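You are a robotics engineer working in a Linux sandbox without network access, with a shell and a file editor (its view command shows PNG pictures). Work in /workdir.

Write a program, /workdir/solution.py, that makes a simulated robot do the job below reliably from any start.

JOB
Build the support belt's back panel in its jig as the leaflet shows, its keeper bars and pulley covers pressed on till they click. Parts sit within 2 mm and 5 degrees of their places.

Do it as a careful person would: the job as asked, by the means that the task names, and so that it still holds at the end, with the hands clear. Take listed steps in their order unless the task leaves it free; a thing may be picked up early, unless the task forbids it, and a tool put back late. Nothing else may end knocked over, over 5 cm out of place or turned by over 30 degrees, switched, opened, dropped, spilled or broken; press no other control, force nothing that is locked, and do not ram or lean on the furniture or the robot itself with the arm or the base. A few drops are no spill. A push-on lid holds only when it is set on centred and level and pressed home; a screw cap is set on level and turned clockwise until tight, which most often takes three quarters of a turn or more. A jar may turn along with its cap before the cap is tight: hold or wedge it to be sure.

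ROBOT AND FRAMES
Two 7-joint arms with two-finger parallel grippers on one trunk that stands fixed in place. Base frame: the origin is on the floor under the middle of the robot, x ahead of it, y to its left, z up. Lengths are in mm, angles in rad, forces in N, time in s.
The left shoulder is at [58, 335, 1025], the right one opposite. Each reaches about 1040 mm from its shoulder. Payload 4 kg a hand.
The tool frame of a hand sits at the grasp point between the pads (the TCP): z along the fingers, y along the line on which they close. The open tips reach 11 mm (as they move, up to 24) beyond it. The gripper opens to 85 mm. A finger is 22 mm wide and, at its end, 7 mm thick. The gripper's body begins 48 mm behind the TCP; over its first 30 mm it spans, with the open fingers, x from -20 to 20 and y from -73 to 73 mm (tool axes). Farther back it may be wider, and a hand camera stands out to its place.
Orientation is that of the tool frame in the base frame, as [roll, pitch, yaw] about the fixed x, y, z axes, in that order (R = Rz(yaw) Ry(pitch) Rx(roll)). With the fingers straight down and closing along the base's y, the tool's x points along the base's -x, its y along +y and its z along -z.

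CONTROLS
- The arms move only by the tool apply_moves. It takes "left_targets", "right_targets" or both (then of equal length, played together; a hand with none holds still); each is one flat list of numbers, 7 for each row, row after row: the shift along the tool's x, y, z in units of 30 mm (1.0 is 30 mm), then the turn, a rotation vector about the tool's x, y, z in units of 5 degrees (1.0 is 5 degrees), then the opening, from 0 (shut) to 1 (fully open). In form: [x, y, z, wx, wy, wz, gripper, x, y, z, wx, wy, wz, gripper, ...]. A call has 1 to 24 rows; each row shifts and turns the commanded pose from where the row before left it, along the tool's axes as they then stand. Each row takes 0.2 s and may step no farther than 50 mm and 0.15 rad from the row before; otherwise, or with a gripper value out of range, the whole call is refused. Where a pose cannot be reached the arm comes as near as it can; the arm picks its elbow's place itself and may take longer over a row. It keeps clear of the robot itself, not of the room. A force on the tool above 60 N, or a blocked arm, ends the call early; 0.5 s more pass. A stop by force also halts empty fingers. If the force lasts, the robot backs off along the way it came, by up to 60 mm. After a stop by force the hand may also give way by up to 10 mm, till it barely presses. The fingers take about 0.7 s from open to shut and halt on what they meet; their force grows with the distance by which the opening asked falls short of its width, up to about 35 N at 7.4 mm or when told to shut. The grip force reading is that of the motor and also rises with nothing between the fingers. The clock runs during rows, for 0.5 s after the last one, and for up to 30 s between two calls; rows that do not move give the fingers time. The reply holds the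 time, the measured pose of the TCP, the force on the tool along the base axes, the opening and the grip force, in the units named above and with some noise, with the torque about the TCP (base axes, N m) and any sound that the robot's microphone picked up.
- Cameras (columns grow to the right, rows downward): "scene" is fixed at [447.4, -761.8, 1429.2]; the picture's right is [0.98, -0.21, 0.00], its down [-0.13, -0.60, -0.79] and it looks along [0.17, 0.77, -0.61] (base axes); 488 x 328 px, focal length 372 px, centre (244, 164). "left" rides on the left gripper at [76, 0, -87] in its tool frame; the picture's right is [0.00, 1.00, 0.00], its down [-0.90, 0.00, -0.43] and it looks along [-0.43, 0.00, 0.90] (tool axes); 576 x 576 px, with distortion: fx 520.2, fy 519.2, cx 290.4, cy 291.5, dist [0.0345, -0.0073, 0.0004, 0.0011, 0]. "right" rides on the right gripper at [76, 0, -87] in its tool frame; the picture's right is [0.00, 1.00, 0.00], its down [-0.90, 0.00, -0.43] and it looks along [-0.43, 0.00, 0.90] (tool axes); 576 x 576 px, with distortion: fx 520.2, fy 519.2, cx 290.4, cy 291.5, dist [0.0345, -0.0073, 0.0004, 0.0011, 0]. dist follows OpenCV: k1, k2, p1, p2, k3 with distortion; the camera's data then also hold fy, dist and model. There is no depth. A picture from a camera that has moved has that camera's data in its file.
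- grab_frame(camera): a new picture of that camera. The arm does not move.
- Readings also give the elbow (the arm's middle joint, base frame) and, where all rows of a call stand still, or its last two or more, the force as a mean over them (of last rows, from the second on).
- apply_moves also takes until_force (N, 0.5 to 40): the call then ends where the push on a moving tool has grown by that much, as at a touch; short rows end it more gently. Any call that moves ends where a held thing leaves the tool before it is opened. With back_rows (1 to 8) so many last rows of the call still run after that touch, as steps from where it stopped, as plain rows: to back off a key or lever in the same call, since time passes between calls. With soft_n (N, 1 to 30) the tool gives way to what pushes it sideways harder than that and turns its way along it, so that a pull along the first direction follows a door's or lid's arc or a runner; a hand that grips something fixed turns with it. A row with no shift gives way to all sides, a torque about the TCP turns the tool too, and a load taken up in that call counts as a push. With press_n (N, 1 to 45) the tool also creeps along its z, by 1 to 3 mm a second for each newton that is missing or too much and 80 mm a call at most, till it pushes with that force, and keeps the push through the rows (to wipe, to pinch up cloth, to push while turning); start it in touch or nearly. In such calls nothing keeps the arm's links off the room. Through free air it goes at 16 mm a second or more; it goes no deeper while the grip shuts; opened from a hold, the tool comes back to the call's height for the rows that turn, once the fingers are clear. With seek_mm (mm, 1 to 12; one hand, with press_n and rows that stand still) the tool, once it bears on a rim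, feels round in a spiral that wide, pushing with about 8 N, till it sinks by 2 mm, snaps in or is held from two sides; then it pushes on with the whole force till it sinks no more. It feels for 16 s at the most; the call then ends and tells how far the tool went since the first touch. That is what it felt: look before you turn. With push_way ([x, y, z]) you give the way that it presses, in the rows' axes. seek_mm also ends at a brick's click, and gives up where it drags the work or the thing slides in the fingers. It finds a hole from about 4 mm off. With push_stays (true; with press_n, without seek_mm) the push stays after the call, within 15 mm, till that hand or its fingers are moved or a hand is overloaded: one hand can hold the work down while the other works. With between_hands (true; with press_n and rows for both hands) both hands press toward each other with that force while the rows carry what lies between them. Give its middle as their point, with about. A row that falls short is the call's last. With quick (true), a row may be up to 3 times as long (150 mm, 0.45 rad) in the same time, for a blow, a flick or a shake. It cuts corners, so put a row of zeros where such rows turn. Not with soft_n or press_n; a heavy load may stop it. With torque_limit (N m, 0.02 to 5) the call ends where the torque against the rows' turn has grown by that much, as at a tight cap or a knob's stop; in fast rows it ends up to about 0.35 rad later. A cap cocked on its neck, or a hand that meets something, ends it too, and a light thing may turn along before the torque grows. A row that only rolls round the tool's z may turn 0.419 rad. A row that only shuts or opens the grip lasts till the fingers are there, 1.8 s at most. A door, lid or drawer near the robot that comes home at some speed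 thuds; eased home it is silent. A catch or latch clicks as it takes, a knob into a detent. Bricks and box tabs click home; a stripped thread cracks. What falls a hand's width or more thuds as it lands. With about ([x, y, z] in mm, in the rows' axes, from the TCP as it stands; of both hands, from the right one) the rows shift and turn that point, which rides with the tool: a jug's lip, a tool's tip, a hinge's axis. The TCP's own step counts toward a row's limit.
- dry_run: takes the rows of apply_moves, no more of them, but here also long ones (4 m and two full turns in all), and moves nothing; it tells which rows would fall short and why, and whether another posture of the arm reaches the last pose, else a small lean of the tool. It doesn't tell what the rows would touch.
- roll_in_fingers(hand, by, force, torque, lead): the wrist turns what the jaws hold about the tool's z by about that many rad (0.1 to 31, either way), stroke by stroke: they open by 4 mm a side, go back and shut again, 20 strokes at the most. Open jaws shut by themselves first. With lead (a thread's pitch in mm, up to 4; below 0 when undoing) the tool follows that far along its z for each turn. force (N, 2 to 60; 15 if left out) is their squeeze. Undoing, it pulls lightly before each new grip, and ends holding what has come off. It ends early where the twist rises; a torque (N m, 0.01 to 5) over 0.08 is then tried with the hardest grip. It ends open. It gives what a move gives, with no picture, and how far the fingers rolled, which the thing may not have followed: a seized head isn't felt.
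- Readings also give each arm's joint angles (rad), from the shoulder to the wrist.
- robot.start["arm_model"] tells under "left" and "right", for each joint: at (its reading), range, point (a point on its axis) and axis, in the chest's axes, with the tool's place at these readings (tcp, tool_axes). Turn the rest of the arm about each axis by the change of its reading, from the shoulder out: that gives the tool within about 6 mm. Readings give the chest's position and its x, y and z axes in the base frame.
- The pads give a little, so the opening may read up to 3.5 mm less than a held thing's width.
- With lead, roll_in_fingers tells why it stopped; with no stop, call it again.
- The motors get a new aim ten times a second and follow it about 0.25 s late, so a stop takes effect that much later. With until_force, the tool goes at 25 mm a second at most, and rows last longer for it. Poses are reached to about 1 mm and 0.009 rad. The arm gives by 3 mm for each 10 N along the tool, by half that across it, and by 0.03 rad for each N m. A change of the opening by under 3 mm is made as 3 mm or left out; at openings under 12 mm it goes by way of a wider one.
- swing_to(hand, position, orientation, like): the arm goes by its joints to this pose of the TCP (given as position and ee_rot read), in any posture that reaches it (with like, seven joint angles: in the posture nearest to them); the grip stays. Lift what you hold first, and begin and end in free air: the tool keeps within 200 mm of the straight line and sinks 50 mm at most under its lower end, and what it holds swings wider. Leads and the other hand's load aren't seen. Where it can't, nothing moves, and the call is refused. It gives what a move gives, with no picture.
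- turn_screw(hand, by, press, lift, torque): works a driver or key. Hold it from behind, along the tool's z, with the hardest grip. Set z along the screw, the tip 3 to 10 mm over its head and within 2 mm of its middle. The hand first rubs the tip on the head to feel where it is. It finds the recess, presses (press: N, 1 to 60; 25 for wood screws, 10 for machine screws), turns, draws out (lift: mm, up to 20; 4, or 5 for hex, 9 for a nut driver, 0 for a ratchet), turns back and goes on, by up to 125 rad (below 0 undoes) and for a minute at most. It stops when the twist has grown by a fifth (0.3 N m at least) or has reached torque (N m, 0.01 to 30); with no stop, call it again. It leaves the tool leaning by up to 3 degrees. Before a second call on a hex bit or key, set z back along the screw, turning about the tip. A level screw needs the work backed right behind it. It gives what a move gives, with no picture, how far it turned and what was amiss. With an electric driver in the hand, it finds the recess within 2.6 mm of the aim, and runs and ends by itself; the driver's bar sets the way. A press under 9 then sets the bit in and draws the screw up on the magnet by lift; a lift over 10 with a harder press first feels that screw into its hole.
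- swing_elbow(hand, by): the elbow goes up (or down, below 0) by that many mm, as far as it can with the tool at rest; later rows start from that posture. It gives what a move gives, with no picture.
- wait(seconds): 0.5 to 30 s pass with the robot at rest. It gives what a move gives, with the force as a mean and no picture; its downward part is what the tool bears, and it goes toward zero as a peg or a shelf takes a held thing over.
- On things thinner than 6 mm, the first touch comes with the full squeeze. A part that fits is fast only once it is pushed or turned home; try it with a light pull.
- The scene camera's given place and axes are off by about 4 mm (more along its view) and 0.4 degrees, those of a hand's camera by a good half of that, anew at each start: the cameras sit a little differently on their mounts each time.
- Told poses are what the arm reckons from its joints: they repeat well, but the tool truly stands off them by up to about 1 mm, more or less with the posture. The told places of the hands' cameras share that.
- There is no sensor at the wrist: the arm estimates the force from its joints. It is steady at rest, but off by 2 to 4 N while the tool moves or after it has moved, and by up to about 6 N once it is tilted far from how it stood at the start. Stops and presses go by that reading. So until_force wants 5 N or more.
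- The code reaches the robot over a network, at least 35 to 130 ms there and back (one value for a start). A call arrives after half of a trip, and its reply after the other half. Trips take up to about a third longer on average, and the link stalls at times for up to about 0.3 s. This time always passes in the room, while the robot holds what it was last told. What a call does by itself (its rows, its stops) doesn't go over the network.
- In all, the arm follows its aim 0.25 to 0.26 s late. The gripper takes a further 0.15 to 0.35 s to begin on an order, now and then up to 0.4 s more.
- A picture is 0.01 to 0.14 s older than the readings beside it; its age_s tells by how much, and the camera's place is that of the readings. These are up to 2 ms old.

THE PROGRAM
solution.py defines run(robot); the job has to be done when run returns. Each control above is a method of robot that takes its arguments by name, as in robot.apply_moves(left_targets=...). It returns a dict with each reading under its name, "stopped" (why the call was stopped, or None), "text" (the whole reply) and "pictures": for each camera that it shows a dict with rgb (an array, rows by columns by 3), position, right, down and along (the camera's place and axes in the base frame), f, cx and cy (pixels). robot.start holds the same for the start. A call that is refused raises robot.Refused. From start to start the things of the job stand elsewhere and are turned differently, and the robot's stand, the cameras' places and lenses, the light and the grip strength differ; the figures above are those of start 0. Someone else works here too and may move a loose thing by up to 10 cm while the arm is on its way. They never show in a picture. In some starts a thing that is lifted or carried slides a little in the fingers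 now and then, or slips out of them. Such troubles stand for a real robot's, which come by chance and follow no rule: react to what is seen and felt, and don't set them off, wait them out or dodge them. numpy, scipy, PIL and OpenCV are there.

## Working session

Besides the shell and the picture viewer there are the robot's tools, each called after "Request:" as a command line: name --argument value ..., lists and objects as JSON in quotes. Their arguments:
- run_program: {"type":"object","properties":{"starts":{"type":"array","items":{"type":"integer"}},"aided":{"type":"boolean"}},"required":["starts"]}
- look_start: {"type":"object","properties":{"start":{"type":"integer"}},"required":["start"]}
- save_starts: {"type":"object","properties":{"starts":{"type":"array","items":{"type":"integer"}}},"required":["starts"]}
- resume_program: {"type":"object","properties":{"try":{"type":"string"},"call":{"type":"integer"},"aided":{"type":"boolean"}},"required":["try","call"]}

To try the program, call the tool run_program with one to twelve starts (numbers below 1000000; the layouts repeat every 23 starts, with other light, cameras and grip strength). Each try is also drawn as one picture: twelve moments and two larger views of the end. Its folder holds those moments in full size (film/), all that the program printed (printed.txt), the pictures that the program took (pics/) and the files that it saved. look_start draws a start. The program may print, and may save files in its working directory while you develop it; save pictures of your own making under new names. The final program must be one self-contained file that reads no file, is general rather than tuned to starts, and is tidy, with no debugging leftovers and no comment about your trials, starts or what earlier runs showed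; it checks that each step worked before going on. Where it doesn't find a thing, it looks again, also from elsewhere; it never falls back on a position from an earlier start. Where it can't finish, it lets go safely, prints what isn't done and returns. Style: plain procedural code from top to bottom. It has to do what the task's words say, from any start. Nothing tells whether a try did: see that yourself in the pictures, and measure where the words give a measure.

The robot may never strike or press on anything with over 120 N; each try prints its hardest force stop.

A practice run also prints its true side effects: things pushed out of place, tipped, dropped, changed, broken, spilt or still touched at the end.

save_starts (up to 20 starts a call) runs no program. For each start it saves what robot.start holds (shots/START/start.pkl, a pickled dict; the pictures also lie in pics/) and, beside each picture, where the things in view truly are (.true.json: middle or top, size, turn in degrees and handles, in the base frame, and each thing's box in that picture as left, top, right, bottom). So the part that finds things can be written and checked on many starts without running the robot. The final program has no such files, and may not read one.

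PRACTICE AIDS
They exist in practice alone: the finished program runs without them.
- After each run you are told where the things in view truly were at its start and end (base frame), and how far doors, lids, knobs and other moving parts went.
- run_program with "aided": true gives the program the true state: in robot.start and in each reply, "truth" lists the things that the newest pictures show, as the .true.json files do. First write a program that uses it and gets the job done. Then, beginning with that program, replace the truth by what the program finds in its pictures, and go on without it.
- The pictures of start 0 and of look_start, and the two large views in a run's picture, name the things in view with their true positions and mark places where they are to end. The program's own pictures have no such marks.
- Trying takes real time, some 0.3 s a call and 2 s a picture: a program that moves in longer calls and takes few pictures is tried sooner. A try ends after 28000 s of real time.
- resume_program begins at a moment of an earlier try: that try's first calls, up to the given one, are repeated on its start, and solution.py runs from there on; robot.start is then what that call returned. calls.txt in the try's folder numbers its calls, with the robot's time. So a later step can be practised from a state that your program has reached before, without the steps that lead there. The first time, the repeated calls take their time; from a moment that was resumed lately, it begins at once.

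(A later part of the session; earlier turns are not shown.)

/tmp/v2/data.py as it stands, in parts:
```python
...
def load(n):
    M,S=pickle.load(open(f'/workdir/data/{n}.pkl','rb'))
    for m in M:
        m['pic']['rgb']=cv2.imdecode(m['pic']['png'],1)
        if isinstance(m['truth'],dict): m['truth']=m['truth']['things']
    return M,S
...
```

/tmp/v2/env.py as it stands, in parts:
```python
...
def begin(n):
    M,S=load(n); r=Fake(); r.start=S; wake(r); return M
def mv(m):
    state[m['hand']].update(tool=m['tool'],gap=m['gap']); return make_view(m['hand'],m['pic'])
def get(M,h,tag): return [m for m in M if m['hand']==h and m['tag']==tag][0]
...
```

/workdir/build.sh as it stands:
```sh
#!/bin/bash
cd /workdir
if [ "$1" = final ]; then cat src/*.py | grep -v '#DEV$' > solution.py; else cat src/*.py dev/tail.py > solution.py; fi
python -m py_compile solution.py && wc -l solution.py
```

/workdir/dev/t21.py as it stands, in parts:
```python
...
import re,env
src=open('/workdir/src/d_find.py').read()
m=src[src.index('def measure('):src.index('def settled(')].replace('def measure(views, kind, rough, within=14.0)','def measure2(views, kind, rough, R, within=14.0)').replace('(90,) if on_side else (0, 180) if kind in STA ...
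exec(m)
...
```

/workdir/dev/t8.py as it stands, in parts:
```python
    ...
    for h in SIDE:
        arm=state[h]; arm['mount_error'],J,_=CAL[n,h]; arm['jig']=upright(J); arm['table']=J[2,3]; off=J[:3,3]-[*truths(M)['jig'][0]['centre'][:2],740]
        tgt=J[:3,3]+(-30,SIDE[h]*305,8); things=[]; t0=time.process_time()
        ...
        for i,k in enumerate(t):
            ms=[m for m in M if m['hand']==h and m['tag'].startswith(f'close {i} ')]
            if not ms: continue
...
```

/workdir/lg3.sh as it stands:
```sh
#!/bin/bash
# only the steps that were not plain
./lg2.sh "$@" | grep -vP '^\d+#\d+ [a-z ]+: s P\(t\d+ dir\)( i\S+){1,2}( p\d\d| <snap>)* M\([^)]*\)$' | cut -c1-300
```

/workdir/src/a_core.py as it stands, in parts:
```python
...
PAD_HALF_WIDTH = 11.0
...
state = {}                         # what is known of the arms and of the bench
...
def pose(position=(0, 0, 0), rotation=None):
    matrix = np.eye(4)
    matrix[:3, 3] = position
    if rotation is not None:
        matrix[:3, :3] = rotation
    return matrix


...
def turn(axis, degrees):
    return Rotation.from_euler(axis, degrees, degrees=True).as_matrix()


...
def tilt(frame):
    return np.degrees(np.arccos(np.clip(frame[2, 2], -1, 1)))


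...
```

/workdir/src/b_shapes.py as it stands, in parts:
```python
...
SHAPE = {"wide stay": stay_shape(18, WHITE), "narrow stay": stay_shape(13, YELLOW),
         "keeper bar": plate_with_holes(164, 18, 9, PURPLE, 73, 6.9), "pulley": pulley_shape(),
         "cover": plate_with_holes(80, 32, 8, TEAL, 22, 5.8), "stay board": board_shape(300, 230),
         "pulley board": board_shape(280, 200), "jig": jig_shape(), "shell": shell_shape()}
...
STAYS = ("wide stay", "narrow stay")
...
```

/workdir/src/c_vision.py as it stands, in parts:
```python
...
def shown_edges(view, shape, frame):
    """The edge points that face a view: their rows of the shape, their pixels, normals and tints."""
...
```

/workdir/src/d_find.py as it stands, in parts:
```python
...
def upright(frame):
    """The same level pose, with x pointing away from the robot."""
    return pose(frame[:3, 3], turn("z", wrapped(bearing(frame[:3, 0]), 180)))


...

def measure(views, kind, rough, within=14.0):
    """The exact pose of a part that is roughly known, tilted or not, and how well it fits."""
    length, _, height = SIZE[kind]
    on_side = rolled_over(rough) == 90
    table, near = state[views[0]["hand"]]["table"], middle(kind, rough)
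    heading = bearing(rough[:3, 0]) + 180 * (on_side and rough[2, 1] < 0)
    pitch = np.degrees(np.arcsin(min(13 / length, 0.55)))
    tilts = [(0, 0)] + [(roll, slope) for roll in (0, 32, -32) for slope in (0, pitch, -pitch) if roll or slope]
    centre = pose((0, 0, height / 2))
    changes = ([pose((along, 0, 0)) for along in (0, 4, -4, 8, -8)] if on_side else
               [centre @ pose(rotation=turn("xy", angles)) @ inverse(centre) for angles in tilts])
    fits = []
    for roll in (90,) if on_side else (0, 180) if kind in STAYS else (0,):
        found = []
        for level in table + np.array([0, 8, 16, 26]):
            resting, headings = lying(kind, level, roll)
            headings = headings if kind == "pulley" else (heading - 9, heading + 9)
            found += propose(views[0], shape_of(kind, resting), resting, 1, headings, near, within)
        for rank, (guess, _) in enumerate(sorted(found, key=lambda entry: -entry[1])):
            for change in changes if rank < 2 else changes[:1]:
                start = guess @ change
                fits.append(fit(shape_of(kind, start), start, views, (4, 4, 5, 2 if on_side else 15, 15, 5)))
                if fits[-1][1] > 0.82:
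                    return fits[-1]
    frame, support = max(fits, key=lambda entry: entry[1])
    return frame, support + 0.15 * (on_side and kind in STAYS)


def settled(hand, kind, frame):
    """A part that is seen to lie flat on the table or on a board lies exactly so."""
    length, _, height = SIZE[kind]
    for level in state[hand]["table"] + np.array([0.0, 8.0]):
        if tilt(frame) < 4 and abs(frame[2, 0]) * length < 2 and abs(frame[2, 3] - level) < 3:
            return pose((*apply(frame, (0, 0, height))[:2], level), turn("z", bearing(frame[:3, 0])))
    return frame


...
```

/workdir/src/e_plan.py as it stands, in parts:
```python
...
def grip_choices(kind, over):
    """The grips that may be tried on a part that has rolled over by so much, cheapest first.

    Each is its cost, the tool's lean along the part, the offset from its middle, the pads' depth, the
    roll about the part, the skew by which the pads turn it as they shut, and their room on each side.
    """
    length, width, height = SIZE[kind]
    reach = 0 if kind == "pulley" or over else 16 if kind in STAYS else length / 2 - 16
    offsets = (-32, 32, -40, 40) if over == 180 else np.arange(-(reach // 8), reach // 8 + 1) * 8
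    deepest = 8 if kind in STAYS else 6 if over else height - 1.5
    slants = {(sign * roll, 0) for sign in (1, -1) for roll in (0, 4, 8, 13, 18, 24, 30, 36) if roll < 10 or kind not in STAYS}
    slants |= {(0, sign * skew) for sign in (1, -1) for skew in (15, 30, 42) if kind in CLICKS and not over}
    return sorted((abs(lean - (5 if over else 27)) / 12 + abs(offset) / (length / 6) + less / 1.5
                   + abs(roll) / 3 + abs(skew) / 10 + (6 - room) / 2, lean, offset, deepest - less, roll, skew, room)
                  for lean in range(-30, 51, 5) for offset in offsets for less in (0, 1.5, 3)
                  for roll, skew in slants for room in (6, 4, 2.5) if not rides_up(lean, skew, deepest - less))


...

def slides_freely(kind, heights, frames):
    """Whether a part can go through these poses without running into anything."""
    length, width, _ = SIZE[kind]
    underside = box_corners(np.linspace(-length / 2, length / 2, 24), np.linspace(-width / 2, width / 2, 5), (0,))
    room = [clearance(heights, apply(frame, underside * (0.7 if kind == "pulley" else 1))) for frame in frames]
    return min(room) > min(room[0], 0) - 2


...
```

```bash
cd /workdir && python3 - <<'E'
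def sub(f,*pairs):
    s=open(f).read()
    for a,b in pairs:
        assert s.count(a)==1,(f,a,s.count(a))
        s=s.replace(a,b)
    open(f,'w').write(s)
sub('src/d_find.py',
('''                    return fits[-1]
    frame, support = max(fits, key=lambda entry: entry[1])
''','''                    return fits[-1]
        frame, support = max(fits, key=lambda entry: entry[1])
        if support > 0.66:
            break
'''))
E
./build.sh; cd dev; python3 t8b.py 58 | cut -c1-200 | head -9
```

```text
1581 solution.py
    keeper bar [772.97 357.67 746.42] -88.06102944468792 1.6964678011681105 0.9130210994425639
    keeper bar [815.24 258.27 747.35] 88.14356502634875 0.0 0.9012888815125126
    wide stay [615.6  356.37 746.78] 4.561833597089013 0.3473483007123686 0.8710759669195605
    narrow stay [641.16 183.2  747.35] -1.885586735187749 8.537736462515939e-07 0.8660284726804276
    wide stay [642.78 235.44 746.5 ] -1.7940697898023783 0.9319084491547109 0.8251845287471693
    narrow stay [642.84 288.61 752.09] -2.642741418991052 153.82829437506894 0.8160767724186908
58 NO GRIP narrow stay [645.0, 290.0, 755.0] 0 0.5s drag None 0.6s
58 keeper bar [774.0, 358.0, 752.0] 0 cost 6.3 True gap 30 at [ 8.1  -1.45 29.  ] z [-0.57  0.06 -0.82] 3.1s skew 0 
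58 keeper bar [816.0, 259.0, 752.0] 0 cost 9.4 True gap 45 at [29.86  0.   27.04] z [ 0.64 -0.   -0.77] 3.6s skew -30 
```

Request:
run_program --starts '[115,116,117,118,119,127,128,129,134,136]'

```text
start 115: the program ran to its end; ended at 593 s after 392 calls; force stops 0; side effects: none; picture: runs/027_start115/film.png
truly, at the start (base frame, mm): wide stay middle [621.0, 396.0, 755.0], turned -86.0 degrees; wide stay middle [615.0, 310.0, 755.0], turned -87.0 degrees; narrow stay middle [612.0, 364.0, 755.0], turned -87.0 degrees; narrow stay middle [618.0, 258.0, 755.0], turned -87.0 degrees; lace pulley middle [763.0, -177.0, 751.0], turned -161.0 degrees; lace pulley middle [577.0, -254.0, 752.0], turned -136.0 degrees; lace pulley middle [595.0, -308.0, 752.0], turned -139.0 degrees; lace pulley middle [574.0, -183.0, 752.0], turned 64.0 degrees; keeper bar middle [733.0, 345.0, 752.0], turned -87.0 degrees; pulley cover middle [674.0, -248.0, 752.0], turned -79.0 degrees; keeper bar middle [811.0, 409.0, 752.0], turned 109.0 degrees; pulley cover middle [743.0, -334.0, 752.0], turned 145.0 degrees; pulley board middle [690.0, -280.0, 744.0], turned -90.0 degrees
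truly, at the end (base frame, mm): wide stay middle [719.0, 23.0, 761.0], turned -90.0 degrees; wide stay middle [719.0, -14.0, 761.0], turned -90.0 degrees; narrow stay middle [719.0, -50.0, 761.0], turned -90.0 degrees; narrow stay middle [719.0, 59.0, 761.0], turned -90.0 degrees; lace pulley middle [698.0, -103.0, 759.0], turned 134.0 degrees; keeper bar middle [788.0, 5.0, 763.0], turned -90.0 degrees; keeper bar middle [650.0, 5.0, 763.0], turned 90.0 degrees; pulley cover middle [719.0, -103.0, 769.0], turned 90.0 degrees; stay board middle [668.0, 341.0, 744.0], turned -87.0 degrees; pulley board middle [690.0, -280.0, 744.0], turned -90.0 degrees
The back panel is built.

start 116: the program ran to its end; ended at 601 s after 393 calls; force stops 0; side effects: none; picture: runs/027_start116/film.png
truly, at the start (base frame, mm): wide stay middle [658.0, 386.0, 755.0], turned -81.0 degrees; wide stay middle [676.0, 280.0, 755.0], turned -81.0 degrees; narrow stay middle [667.0, 333.0, 755.0], turned -81.0 degrees; narrow stay middle [684.0, 229.0, 755.0], turned -81.0 degrees; lace pulley middle [746.0, -244.0, 752.0], turned -23.0 degrees; lace pulley middle [633.0, -245.0, 752.0], turned 118.0 degrees; lace pulley middle [665.0, -301.0, 752.0], turned 42.0 degrees; lace pulley middle [609.0, -167.0, 750.0], turned 98.0 degrees; keeper bar middle [791.0, 355.0, 752.0], turned -100.0 degrees; pulley cover middle [765.0, -197.0, 752.0], turned -100.0 degrees; keeper bar middle [868.0, 398.0, 752.0], turned 87.0 degrees; pulley cover middle [719.0, -320.0, 752.0], turned -2.0 degrees; pulley board middle [736.0, -287.0, 744.0], turned -99.0 degrees; stay board middle [725.0, 316.0, 744.0], turned -81.0 degrees
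truly, at the end (base frame, mm): wide stay middle [770.0, -15.0, 761.0], turned -90.0 degrees; wide stay middle [769.0, 24.0, 761.0], turned -90.0 degrees; narrow stay middle [770.0, -50.0, 761.0], turned -90.0 degrees; narrow stay middle [770.0, 58.0, 761.0], turned -90.0 degrees; keeper bar middle [838.0, 4.0, 763.0], turned 90.0 degrees; pulley cover middle [769.0, -104.0, 769.0], turned -90.0 degrees; keeper bar middle [700.0, 4.0, 763.0], turned -90.0 degrees; pulley cover middle [770.0, 112.0, 769.0], turned -90.0 degrees; stay board middle [725.0, 316.0, 744.0], turned -81.0 degrees; pulley board middle [736.0, -287.0, 744.0], turned -99.0 degrees
Trying again: the wide stay is not between the fingers.
The back panel is built.

start 117: the program ran to its end; ended at 596 s after 393 calls; force stops 0; side effects: none; picture: runs/027_start117/film.png
truly, at the start (base frame, mm): wide stay middle [605.0, 304.0, 755.0], turned -85.0 degrees; wide stay middle [633.0, 207.0, 755.0], turned -86.0 degrees; narrow stay middle [609.0, 250.0, 755.0], turned -85.0 degrees; narrow stay middle [618.0, 145.0, 755.0], turned -85.0 degrees; lace pulley middle [596.0, -400.0, 752.0], turned -38.0 degrees; lace pulley middle [727.0, -411.0, 752.0], turned 74.0 degrees; lace pulley middle [563.0, -265.0, 748.0], turned 163.0 degrees; lace pulley middle [540.0, -327.0, 751.0], turned 83.0 degrees; keeper bar middle [731.0, 234.0, 752.0], turned -85.0 degrees; pulley cover middle [782.0, -320.0, 752.0], turned -65.0 degrees; keeper bar middle [810.0, 241.0, 752.0], turned -86.0 degrees; pulley cover middle [804.0, -416.0, 752.0], turned -164.0 degrees; stay board middle [666.0, 229.0, 744.0], turned -85.0 degrees; pulley board middle [682.0, -379.0, 744.0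], turned -91.0 degrees; back shell middle [720.0, -95.0, 760.0], turned -90.0 degrees; panel jig middle [720.0, -95.0, 748.0], turned -90.0 degrees
truly, at the end (base frame, mm): wide stay middle [719.0, -115.0, 761.0], turned -90.0 degrees; wide stay middle [719.0, -76.0, 761.0], turned -90.0 degrees; narrow stay middle [719.0, -149.0, 761.0], turned -90.0 degrees; narrow stay middle [719.0, -41.0, 761.0], turned -90.0 degrees; keeper bar middle [788.0, -96.0, 763.0], turned -90.0 degrees; pulley cover middle [719.0, -203.0, 769.0], turned -90.0 degrees; keeper bar middle [650.0, -95.0, 763.0], turned -90.0 degrees; pulley cover middle [719.0, 13.0, 769.0], turned -90.0 degrees; pulley board middle [686.0, -379.0, 744.0], turned -91.0 degrees; stay board middle [666.0, 229.0, 744.0], turned -85.0 degrees
Trying again: the pulley is not between the fingers.
The back panel is built.

start 118: the program ran to its end; ended at 638 s after 408 calls; force stops 0; side effects: none; picture: runs/027_start118/film.png
truly, at the start (base frame, mm): wide stay middle [631.0, 337.0, 755.0], turned -84.0 degrees; wide stay middle [642.0, 230.0, 755.0], turned -84.0 degrees; narrow stay middle [636.0, 283.0, 755.0], turned -84.0 degrees; narrow stay middle [613.0, 164.0, 755.0], turned -73.0 degrees; lace pulley middle [535.0, -216.0, 744.0], turned -158.0 degrees; lace pulley middle [545.0, -283.0, 750.0], turned 91.0 degrees; lace pulley middle [749.0, -362.0, 752.0], turned 3.0 degrees; lace pulley middle [558.0, -370.0, 752.0], turned 127.0 degrees; keeper bar middle [758.0, 270.0, 752.0], turned -84.0 degrees; pulley cover middle [729.0, -284.0, 752.0], turned 77.0 degrees; keeper bar middle [843.0, 306.0, 752.0], turned -66.0 degrees; pulley cover middle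 [817.0, -309.0, 752.0], turned -154.0 degrees; stay board middle [694.0, 263.0, 744.0], turned -84.0 degrees; back shell middle [720.0, -45.0, 760.0], turned -90.0 degrees; panel jig middle [720.0, -45.0, 748.0], turned -90.0 degrees
truly, at the end (base frame, mm): wide stay middle [719.0, -65.0, 761.0], turned -90.0 degrees; wide stay middle [720.0, -26.0, 761.0], turned -90.0 degrees; narrow stay middle [719.0, 8.0, 761.0], turned -90.0 degrees; narrow stay middle [719.0, -100.0, 761.0], turned -90.0 degrees; keeper bar middle [788.0, -46.0, 763.0], turned -90.0 degrees; pulley cover middle [719.0, 62.0, 769.0], turned 90.0 degrees; keeper bar middle [650.0, -46.0, 763.0], turned -90.0 degrees; pulley cover middle [719.0, -154.0, 769.0], turned -90.0 degrees; pulley board middle [690.0, -330.0, 744.0], turned -90.0 degrees; stay board middle [694.0, 263.0, 744.0], turned -84.0 degrees
Trying again: the narrow stay is not between the fingers.
The back panel is built.

start 119: the program ran to its end; ended at 663 s after 414 calls; force stops 0; side effects: none; picture: runs/027_start119/film.png
truly, at the start (base frame, mm): wide stay middle [622.0, 351.0, 755.0], turned -90.0 degrees; wide stay middle [621.0, 243.0, 755.0], turned -90.0 degrees; narrow stay middle [621.0, 297.0, 755.0], turned -90.0 degrees; narrow stay middle [627.0, 209.0, 755.0], turned 86.0 degrees; lace pulley middle [678.0, -323.0, 752.0], turned 22.0 degrees; lace pulley middle [563.0, -312.0, 752.0], turned -34.0 degrees; lace pulley middle [708.0, -233.0, 752.0], turned -68.0 degrees; lace pulley middle [554.0, -383.0, 752.0], turned 67.0 degrees; keeper bar middle [761.0, 284.0, 752.0], turned 79.0 degrees; pulley cover middle [790.0, -280.0, 752.0], turned -143.0 degrees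; keeper bar middle [840.0, 341.0, 744.0], turned -90.0 degrees; pulley cover middle [801.0, -379.0, 752.0], turned 87.0 degrees; stay board middle [676.0, 271.0, 744.0], turned -90.0 degrees; pulley board middle [691.0, -332.0, 744.0], turned -88.0 degrees; back shell middle [720.0, -45.0, 760.0], turned -90.0 degrees; panel jig middle [720.0, -45.0, 748.0], turned -90.0 degrees
truly, at the end (base frame, mm): wide stay middle [720.0, -26.0, 761.0], turned -90.0 degrees; wide stay middle [719.0, -65.0, 761.0], turned -90.0 degrees; narrow stay middle [719.0, -100.0, 761.0], turned -90.0 degrees; narrow stay middle [720.0, 9.0, 761.0], turned 90.0 degrees; lace pulley middle [697.0, -153.0, 759.0], turned -68.0 degrees; keeper bar middle [788.0, -46.0, 763.0], turned -90.0 degrees; pulley cover middle [719.0, 62.0, 769.0], turned -90.0 degrees; keeper bar middle [650.0, -45.0, 763.0], turned -90.0 degrees; pulley cover middle [719.0, -154.0, 769.0], turned 90.0 degrees; pulley board middle [691.0, -332.0, 744.0], turned -88.0 degrees; stay board middle [676.0, 271.0, 744.0], turned -90.0 degrees
Trying again: the keeper bar is not between the fingers.
The back panel is built.

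start 127: the program ran to its end; ended at 579 s after 388 calls; force stops 0; side effects: none; picture: runs/027_start127/film.png
truly, at the start (base frame, mm): wide stay middle [616.0, 357.0, 755.0], turned 95.0 degrees; wide stay middle [643.0, 236.0, 755.0], turned -92.0 degrees; narrow stay middle [645.0, 290.0, 755.0], turned -92.0 degrees; narrow stay middle [641.0, 184.0, 755.0], turned -92.0 degrees; lace pulley middle [686.0, -239.0, 752.0], turned -167.0 degrees; lace pulley middle [551.0, -384.0, 752.0], turned 58.0 degrees; lace pulley middle [587.0, -302.0, 752.0], turned -101.0 degrees; lace pulley middle [656.0, -315.0, 752.0], turned 170.0 degrees; keeper bar middle [774.0, 358.0, 752.0], turned 92.0 degrees; pulley cover middle [754.0, -258.0, 752.0], turned 20.0 degrees; keeper bar middle [816.0, 259.0, 752.0], turned -92.0 degrees; pulley cover middle [778.0, -373.0, 752.0], turned 145.0 degrees; stay board middle [699.0, 262.0, 744.0], turned -92.0 degrees
truly, at the end (base frame, mm): wide stay middle [719.0, -65.0, 761.0], turned 90.0 degrees; wide stay middle [720.0, -26.0, 761.0], turned -90.0 degrees; narrow stay middle [720.0, 9.0, 761.0], turned -90.0 degrees; narrow stay middle [719.0, -99.0, 761.0], turned -90.0 degrees; keeper bar middle [789.0, -45.0, 763.0], turned -90.0 degrees; pulley cover middle [720.0, 63.0, 769.0], turned 90.0 degrees; keeper bar middle [651.0, -45.0, 763.0], turned 90.0 degrees; pulley cover middle [719.0, -153.0, 769.0], turned 90.0 degrees; pulley board middle [690.0, -330.0, 744.0], turned -90.0 degrees; stay board middle [699.0, 262.0, 744.0], turned -92.0 degrees
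Trying again: the keeper bar no longer lies where it did.
The back panel is built.

start 128: the program ran to its end; ended at 710 s after 450 calls; force stops 0; side effects: none; picture: runs/027_start128/film.png
truly, at the start (base frame, mm): wide stay middle [597.0, 356.0, 754.0], turned 60.0 degrees; wide stay middle [635.0, 227.0, 755.0], turned -90.0 degrees; narrow stay middle [632.0, 263.0, 755.0], turned -93.0 degrees; narrow stay middle [652.0, 143.0, 755.0], turned -96.0 degrees; lace pulley middle [544.0, -255.0, 752.0], turned 130.0 degrees; lace pulley middle [775.0, -317.0, 752.0], turned -37.0 degrees; lace pulley middle [581.0, -348.0, 752.0], turned 157.0 degrees; lace pulley middle [603.0, -237.0, 752.0], turned 9.0 degrees; keeper bar middle [755.0, 255.0, 752.0], turned -90.0 degrees; pulley cover middle [681.0, -366.0, 752.0], turned -129.0 degrees; keeper bar middle [845.0, 318.0, 752.0], turned -49.0 degrees; pulley cover middle [743.0, -236.0, 752.0], turned -95.0 degrees; pulley board middle [667.0, -325.0, 744.0], turned -90.0 degrees; stay board middle [690.0, 255.0, 744.0], turned -90.0 degrees; back shell middle [720.0, -45.0, 760.0], turned -90.0 degrees; panel jig middle [720.0, -45.0, 748.0], turned -90.0 degrees
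truly, at the end (base frame, mm): wide stay middle [720.0, -65.0, 761.0], turned 90.0 degrees; wide stay middle [720.0, -27.0, 761.0], turned -90.0 degrees; narrow stay middle [720.0, -99.0, 761.0], turned -90.0 degrees; narrow stay middle [719.0, 8.0, 761.0], turned -90.0 degrees; keeper bar middle [788.0, -46.0, 763.0], turned -90.0 degrees; pulley cover middle [719.0, 62.0, 769.0], turned -90.0 degrees; keeper bar middle [650.0, -46.0, 763.0], turned -90.0 degrees; pulley cover middle [719.0, -154.0, 769.0], turned -90.0 degrees; pulley board middle [667.0, -325.0, 744.0], turned -90.0 degrees; stay board middle [690.0, 255.0, 744.0], turned -90.0 degrees
Trying again: the wide stay is not between the fingers.
Trying again: the keeper bar is not between the fingers.
Trying again: the keeper bar no longer lies where it did.
Trying again: the cover is not between the fingers.
The back panel is built.

start 129: the program ran to its end; ended at 673 s after 436 calls; force stops 0; side effects: none; picture: runs/027_start129/film.png
truly, at the start (base frame, mm): wide stay middle [616.0, 307.0, 755.0], turned -87.0 degrees; wide stay middle [696.0, 95.0, 749.0], turned 91.0 degrees; narrow stay middle [619.0, 253.0, 755.0], turned -87.0 degrees; narrow stay middle [625.0, 147.0, 755.0], turned -87.0 degrees; lace pulley middle [625.0, -303.0, 752.0], turned 115.0 degrees; lace pulley middle [576.0, -258.0, 744.0], turned -90.0 degrees; lace pulley middle [552.0, -367.0, 752.0], turned -118.0 degrees; lace pulley middle [546.0, -314.0, 750.0], turned -23.0 degrees; keeper bar middle [741.0, 234.0, 752.0], turned -87.0 degrees; pulley cover middle [797.0, -309.0, 752.0], turned 179.0 degrees; keeper bar middle [814.0, 312.0, 752.0], turned 99.0 degrees; pulley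 cover middle [640.0, -410.0, 752.0], turned -96.0 degrees; stay board middle [676.0, 230.0, 744.0], turned -87.0 degrees; back shell middle [720.0, -95.0, 760.0], turned -90.0 degrees; panel jig middle [720.0, -95.0, 748.0], turned -90.0 degrees
truly, at the end (base frame, mm): wide stay middle [719.0, -114.0, 761.0], turned -90.0 degrees; wide stay middle [719.0, -76.0, 761.0], turned -90.0 degrees; narrow stay middle [719.0, -150.0, 761.0], turned -90.0 degrees; narrow stay middle [719.0, -42.0, 761.0], turned -90.0 degrees; keeper bar middle [788.0, -95.0, 763.0], turned -90.0 degrees; pulley cover middle [719.0, -203.0, 769.0], turned 90.0 degrees; keeper bar middle [650.0, -95.0, 763.0], turned 90.0 degrees; pulley cover middle [719.0, 13.0, 769.0], turned -90.0 degrees; pulley board middle [690.0, -380.0, 744.0], turned -90.0 degrees; stay board middle [676.0, 230.0, 744.0], turned -87.0 degrees
Trying again: the pulley is not between the fingers.
The back panel is built.

start 134: the program ran to its end; ended at 619 s after 399 calls; force stops 0; side effects: none; picture: runs/027_start134/film.png
truly, at the start (base frame, mm): wide stay middle [651.0, 340.0, 755.0], turned -92.0 degrees; wide stay middle [648.0, 232.0, 755.0], turned -92.0 degrees; narrow stay middle [650.0, 286.0, 755.0], turned -92.0 degrees; narrow stay middle [665.0, 157.0, 755.0], turned -106.0 degrees; lace pulley middle [606.0, -345.0, 752.0], turned 126.0 degrees; lace pulley middle [755.0, -230.0, 752.0], turned 7.0 degrees; lace pulley middle [714.0, -279.0, 752.0], turned 133.0 degrees; lace pulley middle [612.0, -258.0, 752.0], turned 114.0 degrees; keeper bar middle [769.0, 257.0, 752.0], turned -92.0 degrees; pulley cover middle [540.0, -265.0, 751.0], turned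 -31.0 degrees; keeper bar middle [821.0, 256.0, 752.0], turned -92.0 degrees; pulley cover middle [717.0, -358.0, 752.0], turned -165.0 degrees; stay board middle [704.0, 259.0, 744.0], turned -92.0 degrees; pulley board middle [681.0, -325.0, 744.0], turned -92.0 degrees; back shell middle [720.0, -45.0, 760.0], turned -90.0 degrees; panel jig middle [720.0, -45.0, 748.0], turned -90.0 degrees
truly, at the end (base frame, mm): wide stay middle [720.0, -26.0, 761.0], turned -90.0 degrees; wide stay middle [720.0, -64.0, 761.0], turned -90.0 degrees; narrow stay middle [720.0, -100.0, 761.0], turned -90.0 degrees; narrow stay middle [720.0, 9.0, 761.0], turned -90.0 degrees; lace pulley middle [698.0, -154.0, 759.0], turned 6.0 degrees; keeper bar middle [788.0, -46.0, 763.0], turned -90.0 degrees; keeper bar middle [650.0, -45.0, 763.0], turned 90.0 degrees; pulley board middle [681.0, -325.0, 744.0], turned -92.0 degrees; stay board middle [704.0, 259.0, 744.0], turned -92.0 degrees
Trying again: the wide stay no longer lies where it did.
Trying again: the keeper bar is not between the fingers.
The back panel is built.

start 136: the program ran to its end; ended at 632 s after 413 calls; force stops 0; side effects: none; picture: runs/027_start136/film.png
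truly, at the start (base frame, mm): wide stay middle [635.0, 385.0, 755.0], turned -90.0 degrees; wide stay middle [635.0, 277.0, 755.0], turned -90.0 degrees; narrow stay middle [635.0, 331.0, 755.0], turned -90.0 degrees; narrow stay middle [606.0, 200.0, 755.0], turned -104.0 degrees; lace pulley middle [811.0, -196.0, 752.0], turned -149.0 degrees; lace pulley middle [610.0, -273.0, 752.0], turned -13.0 degrees; lace pulley middle [726.0, -188.0, 752.0], turned 159.0 degrees; lace pulley middle [573.0, -326.0, 752.0], turned -126.0 degrees; keeper bar middle [779.0, 215.0, 752.0], turned 168.0 degrees; pulley cover middle [547.0, -219.0, 752.0], turned 99.0 degrees; keeper bar middle [723.0, 425.0, 750.0], turned -178.0 degrees; pulley cover middle [819.0, -319.0, 752.0], turned 154.0 degrees; pulley board middle [690.0, -280.0, 744.0], turned -90.0 degrees; stay board middle [690.0, 305.0, 744.0], turned -90.0 degrees; back shell middle [720.0, 5.0, 760.0], turned -90.0 degrees; panel jig middle [720.0, 5.0, 748.0], turned -90.0 degrees
truly, at the end (base frame, mm): wide stay middle [719.0, 23.0, 761.0], turned -90.0 degrees; wide stay middle [719.0, -15.0, 761.0], turned -90.0 degrees; narrow stay middle [719.0, 58.0, 761.0], turned -90.0 degrees; narrow stay middle [719.0, -50.0, 761.0], turned -90.0 degrees; keeper bar middle [650.0, 4.0, 763.0], turned 90.0 degrees; keeper bar middle [788.0, 4.0, 763.0], turned 90.0 degrees; stay board middle [690.0, 305.0, 744.0], turned -90.0 degrees; pulley board middle [690.0, -280.0, 744.0], turned -90.0 degrees
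The back panel is built.
```

```bash
cd /workdir; ./lg3.sh 027_start{115,116,117,118,119,127,128,129,134,136} 2>&1 | grep -v "| end" | cut -c1-190; for r in 116 117 118 119 128 129 134; do echo "== $r"; grep -B4 "SETBACK.*between" runs/027_start$r/log.txt | grep -v "hover\|survey\|SETBACK\|review" | cut -c1-150; done
```

```text
## 027_start115
281#54 keeper bar: s P(t0 dir) SLID#59 i1.3 p22 <snap> p34 M(0.2 -0.1 1.2|1.8 s0.73)
409#80 pulley: s P(t0 dir) i13.8 i13.9 i13.9 i14.9 i-0.7 M(0.2 0.3 1.3|1.4 s0.79)
458#92 pulley: s s P(t41 dir) i15.2 i0.4 M(0.6 0.1 1.3|1.5 s0.78)
## 027_start116
71#12 wide stay: s P(t0 dir) [#16 the wide stay is not between the fingers] s P(t1 dir) i2.0 i-0.2 M(0.2 0.2 -0.1|0.6 s0.94)
## 027_start117
336#62 pulley: s P(t41 dir) [#66 the pulley is not between the fingers] s P(t19 dir) i14.6 i0.7 M(0.3 0.1 0.3|0.5 s0.78)
## 027_start118
186#36 narrow stay: s P(t0 dir) [#40 the narrow stay is not between the fingers] s P(t0 dir) i-0.4 M(0.2 0.0 0.8|0.9 s0.93)
302#57 keeper bar: s P(t14 dir) lay#62 s P(t0 dir) i1.8 <snap> p22 M(0.3 0.1 1.2|1.7 s0.82)
400#71 pulley: s P(t0 dir) i14.3 i13.9 i-0.3 M(0.4 -0.4 1.2|1.8 s0.76)
## 027_start119
287#53 keeper bar: s P(t0 dir) [#57 the keeper bar is not between the fingers] s P(t0 dir) lay#62 s P(t0 dir) i6.6 i6.8 i1.8 <snap> p22 M(-0.3 0.1 1.1|1.4 s0.81)
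## 027_start127
278#54 keeper bar: s P(t0 dir) [#58 the keeper bar no longer lies where it did] s P(t0 dir) i1.5 p22 <snap> p34 M(0.3 -0.0 1.1|1.2 s0.78)
## 027_start128
74#12 wide stay: s P(t13 dir) i2.1 i4.6 i4.2 i-0.0 M(0.3 -0.1 -0.1|0.6 s0.89)
125#23 wide stay: s P(t0 dir) [#27 the wide stay is not between the fingers] s P(t0 dir) i2.1 i-0.0 M(0.4 0.1 0.1|0.3 s0.89)
278#53 keeper bar: s P(t0 dir) [#58 the keeper bar is not between the fingers] s P(t0 dir) i4.0 p22 <snap> p34 M(0.1 -0.0 2.0|2.2 s0.80)
368#67 keeper bar: s P(t5 dir) [#71 the keeper bar no longer lies where it did] s P(t0 dir) SLID#76 i2.8 p22 <snap> p34 M(0.4 -0.1 1.2|1.8 s0.76)
594#114 cover: s P(t0 dir) [#119 the cover is not between the fingers] s P(t0 dir) i1.2 p22 <snap> p34 M(0.0 0.2 0.9|1.2 s0.81)
## 027_start129
110#20 wide stay: s P(t90 stage) lay#24 s P(t0 dir) i0.5 M(0.0 0.1 0.1|0.6 s0.92)
373#66 pulley: s P(t37 dir) [#70 the pulley is not between the fingers] s P(t29 dir) i14.8 i0.2 M(0.4 0.1 1.0|1.3 s0.73)
514#95 pulley: s P(t0 dir) i14.6 i14.3 i-0.0 M(0.5 -0.5 0.5|0.7 s0.73)
## 027_start134
111#20 wide stay: s P(t0 dir) [#24 the wide stay no longer lies where it did] s P(t0 dir) i0.0 M(0.0 0.1 -0.3|0.9 s0.92)
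169#32 narrow stay: UNWIND#32 s P(t0 dir) i0.4 M(0.2 -0.4 0.1|0.9 s0.95)
315#57 keeper bar: s P(t0 dir) [#61 the keeper bar is not between the fingers] s P(t0 dir) i1.6 <snap> p22 M(0.3 -0.0 1.0|1.2 s0.83)
## 027_start136
228#45 keeper bar: s P(t32 dir) lay#51 s P(t0 dir) i7.3 i3.7 p22 <snap> p34 M(0.3 -0.0 1.8|2.1 s0.82)
387#71 pulley: s P(t0 dir) i15.4 i14.4 i-0.0 M(0.6 -0.2 1.1|1.2 s0.77)
== 116
  84.2 #15 part [657.19 386.2  747.04] 9.10 0.00 (0.31 True 30 [ 0.42 -0.   -0.91 -3.85  0.   33.5 ])
  93.0 #16 gripped 18.10 [ 0.59 -0.01  0.25] [-0.9 -1.3  2.7]
  99.2 #16   move left [763.6 -16.5 822.4] off [-2.07 -1.53 -0.37] stopped in row 20 (left hand): the held thing left the tool; the commanded pose is 
== 117
 345.1 #65 part [ 542.26 -326.59  747.65] 0.05 41.33 (5.18 True 36 [-0.27  0.33 -0.9   5.15 -6.06 30.72])
 356.2 #66 gripped 0.00 [-0.71  0.03  0.54] [-0.3 -1.   3.6]
== 118
 200.2 #39 part [635.05 284.07 747.24] 5.58 0.00 (0.35 True 25 [ 0.42 -0.   -0.91 -3.88  0.   33.58])
 206.7 #40 gripped 12.90 [-0.11  0.02 -0.12] [ 0.2 -2.3  0.6]
 209.9 #40   move left [649.7 208.3 822.8] off [-65.47 197.92   0.21] stopped in row 5 (left hand): the held thing left the tool; the commanded pose i
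== 119
 302.9 #56 part [840.64 342.   740.54] -89.92 0.00 (11.36 True 38 [  0.66   0.38  -0.64 -68.1   -6.99  28.43])
 315.1 #57   move left [834.2 411.4 773.2] off [1.25 1.24 4.56] 
 315.1 #57 gripped 0.00 [1.33 1.15 4.23] [ 0.8 -2.6  4.5]
== 128
 139.7 #26 part [633.57 227.36 746.67] -0.07 0.00 (0.36 True 30 [ 0.42 -0.   -0.91 -3.85  0.   33.5 ])
 148.1 #27 gripped 18.00 [0.51 0.1  0.13] [ 0.  -0.6  3. ]
 151.5 #27   move left [652.5 145.9 822.8] off [-64.19 171.61   0.76] stopped in row 5 (left hand): the held thing left the tool; the commanded pose i
--
 293.8 #57 part [753.74 255.07 746.67] -90.14 0.00 (4.21 True 30 [ 0.5  -0.   -0.87 -6.   -0.   27.88])
 304.1 #58 gripped 18.00 [-0.08 -0.06  0.95] [0.6 0.8 0.3]
 307.3 #58   move left [699.7 254.7 818.1] off [-84.88 293.42   0.27] stopped in row 4 (left hand): the held thing left the tool; the commanded pose i
--
 604.7 #118 part [ 680.93 -366.01  747.45] -38.86 0.00 (0.50 True 44 [ 0.42 -0.   -0.91 -3.5   0.   27.26])
 612.0 #119 gripped 32.10 [ 0.13 -0.27 -0.21] [ 0.3 -0.5  0.9]
 615.9 #119   move right [ 684.2 -249.5  817.1] off [ -33.11 -312.43    0.38] stopped in row 6 (right hand): the held thing left the tool; the command
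== 129
 382.3 #69 part [ 548.45 -315.05  747.17] 0.01 37.38 (3.87 True 36 [-0.21  0.37 -0.91  3.91 -6.78 30.78])
 393.1 #70 gripped 0.00 [-0.31  0.49 -0.13] [-0.9 -2.4  0.1]
== 134
 338.2 #61   move left [817.9 285.7 780.5] off [ 1.32 -1.65  5.78] 
 338.2 #61 gripped 18.80 [ 1.49 -1.47  5.71] [0.6 0.3 3.8]
 339.3 #61   move left [817.  287.4 793.2] off [ -0.9   1.7 -29.3] stopped in row 3 (left hand): the held thing left the tool; the commanded pose is n
```

```bash
cd /workdir && python3 - <<'E'
def sub(f,*pairs):
    s=open(f).read()
    for a,b in pairs:
        assert s.count(a)==1,(f,a,s.count(a))
        s=s.replace(a,b)
    open(f,'w').write(s)
s=open('src/e_plan.py').read()
sub('src/e_plan.py',
(s[s.index('    return sorted((abs(lean - (5'):s.index('def slides_freely')],
'''    return sorted((abs(lean - (5 if over else 27)) / 12 + abs(offset) / (length / 6) + less / 1.5 + abs(roll) / 3 + abs(skew) / 10
                   + (6 - room) / 2 + slip_cost(kind, lean, skew, deepest - less), lean, offset, deepest - less, roll, skew, room)
                  for lean in range(-30, 51, 5) for offset in offsets for less in (0, 1.5, 3)
                  for roll, skew in slants for room in (6, 4, 2.5))


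def slip_cost(kind, lean, skew, depth):
    """The cost of a grip in which a pad meets the part with its sloping end, and so may climb over it."""
    lean, skew = np.radians([abs(lean), abs(skew)])
    if kind == "pulley":
        return 10.0 * (depth - 8.5 * np.sin(lean) < 2)
    sloping = 2 * PAD_HALF_WIDTH * np.sin(lean) > depth - 1.5
    return 20 * (np.sin(skew) / np.tan(lean)) ** 2 if sloping else 0.0


'''))
E
./build.sh; cd dev; cat > t22.py <<'E'
from env import *
CAL=pickle.load(open('cal.pkl','rb'))
src=open('/workdir/src/d_find.py').read()
m=src[src.index('def measure('):src.index('def settled(')].replace('def measure(views, kind, rough, within=14.0)','def measure2(views, kind, rough, R, within=14.0)').replace('(90,) if on_side else (0, 180) if kind in STAYS else (0,)','(R,)')
exec(m)
n=58;h='left';M=begin(n);arm=state[h]; arm['mount_error'],J,_=CAL[n,h]; arm['jig']=upright(J); arm['table']=J[2,3]
t=get(M,h,'survey1')['truth']; ims=[]
for i,k in enumerate(t):
    ms=[m for m in M if m['hand']==h and m['tag'].startswith(f'close {i} ')]
    if not ms: continue
    vs=[mv(m) for m in ms]; rough=pose((644,289,747.3),turn('z',-2))
    r=[measure2(vs,'narrow stay',rough,R,8) for R in (0,180)]
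    print(k['name'],k['centre'],[(round(s,2),round(tilt(f))) for f,s in r],[[len(shown_edges(v,SHAPE['narrow stay'],f)[0]) for v in vs] for f,s in r])
E
python3 t22.py; timeout 500 python3 t8.py 46 47 48 49 50 58 60 65 2>&1 | cut -c1-180
```

```text
1584 solution.py
wide stay [616.0, 357.0, 755.0] [(np.float64(0.8), 1), (np.float64(0.55), 166)] [[79, 94], [80, 94]]
wide stay [643.0, 236.0, 755.0] [(np.float64(0.83), 1), (np.float64(0.6), 158)] [[73, 94], [57, 94]]
narrow stay [645.0, 290.0, 755.0] [(np.float64(0.87), 0), (np.float64(0.54), 165)] [[94, 94], [94, 94]]
narrow stay [641.0, 184.0, 755.0] [(np.float64(0.53), 18), (np.float64(0.73), 154)] [[3, 94], [3, 94]]
keeper bar [774.0, 358.0, 752.0] [(np.float64(0.86), 2), (np.float64(0.8), 148)] [[65, 25], [62, 24]]
keeper bar [816.0, 259.0, 752.0] [(np.float64(0.28), 15), (np.float64(0.34), 168)] [[0, 39], [0, 42]]
46 keeper bar [811.0, 409.0, 752.0] 0 cost 5.5 True gap 30 at [-8.1  -1.45 29.  ] z [ 0.57  0.06 -0.82] 0.6s skew 0 
47 keeper bar [791.0, 356.0, 752.0] 0 cost 8.4 True gap 30 at [-8.1  1.4 27.5] z [ 0.57 -0.06 -0.82] 4.0s skew 0 
47 keeper bar [868.0, 399.0, 752.0] 16 cost 24.6 False gap 29 at [60.15 12.95 25.94] z [ 0.42 -0.53 -0.73] 5.1s skew 0 rest [654.88 384.89 751.84] tilt 22 0.2s
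48 keeper bar [731.0, 234.0, 752.0] 0 cost 5.1 True gap 30 at [-10.14   0.    27.04] z [ 0.64 -0.   -0.77] 1.7s skew 0 
48 keeper bar [810.0, 241.0, 752.0] 0 cost 7.5 True gap 30 at [-10.14  -1.39  28.48] z [ 0.64  0.05 -0.76] 2.0s skew 0 
48 pulley [540.0, -327.0, 751.0] 41 cost 4.2 True gap 36 at [ 5.1  -6.09 29.22] z [-0.27  0.33 -0.9 ] 0.3s skew 0 
49 keeper bar [758.0, 270.0, 752.0] 0 cost 4.9 True gap 30 at [-8.1   0.   29.06] z [ 0.57 -0.   -0.82] 1.0s skew 0 
49 keeper bar [843.0, 307.0, 752.0] 12 cost 12.7 False gap 31 at [-10.14  -4.3   26.39] z [ 0.64  0.17 -0.75] 4.4s skew 0 rest [636.88 303.7  749.58] tilt 11 0.1s
49 cover [817.0, -309.0, 752.0] 0 cost 3.8 True gap 44 at [-35.52  -0.    25.75] z [ 0.71  0.   -0.71] 0.1s skew 0 
50 keeper bar [761.0, 284.0, 752.0] 0 cost 3.9 True gap 30 at [-8.1   0.   27.56] z [ 0.57 -0.   -0.82] 0.7s skew 0 
50 keeper bar [840.0, 341.0, 744.0] 0 cost 18.1 False gap 45 at [-77.97   0.    25.43] z [ 0.77 -0.   -0.64] 5.2s skew 30 rest [636.53 319.51 747.64] tilt 0 0.1s
58 NO GRIP narrow stay [645.0, 290.0, 755.0] 0 0.5s drag None 0.5s
58 keeper bar [774.0, 358.0, 752.0] 0 cost 6.3 True gap 30 at [ 8.1  -1.45 29.  ] z [-0.57  0.06 -0.82] 1.6s skew 0 
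58 keeper bar [816.0, 259.0, 752.0] 0 cost 11.6 False gap 31 at [ 3.85  3.03 29.25] z [-0.42 -0.13 -0.9 ] 3.5s skew 0 rest [632.47 255.07 747.57] tilt 0 0.1s
60 wide stay [696.0, 94.0, 749.0] 90 cost 7.1 False gap 14 at [-0.35 25.84 13.7 ] z [ 0.09 -1.   -0.  ] 0.2s skew 0 rest [631.81 189.84 753.01] tilt 35 0.1s
60 keeper bar [741.0, 234.0, 752.0] 0 cost 5.9 True gap 30 at [-44.1    0.    26.33] z [ 0.71 -0.   -0.71] 2.6s skew 0 
60 keeper bar [815.0, 312.0, 752.0] 0 cost 7.9 True gap 30 at [-8.1  -1.45 29.  ] z [ 0.57  0.06 -0.82] 2.4s skew 0 
60 BAD pulley True [-1.24  1.66  1.65] 38 37
60 pulley [546.0, -315.0, 750.0] 37 cost 4.1 True gap 36 at [ 5.1  -6.09 29.22] z [-0.27  0.33 -0.9 ] 0.3s skew 0 
65 keeper bar [769.0, 257.0, 752.0] 0 cost 5.2 True gap 30 at [ 8.1  1.4 27.5] z [-0.57 -0.06 -0.82] 1.1s skew 0 
65 keeper bar [821.0, 256.0, 752.0] 0 cost 13.3 False gap 30 at [ 9.67  3.17 30.67] z [-0.34 -0.13 -0.93] 4.1s skew 0 rest [631.33 254.65 747.91] tilt 0 0.1s
1.4164320455000023
```

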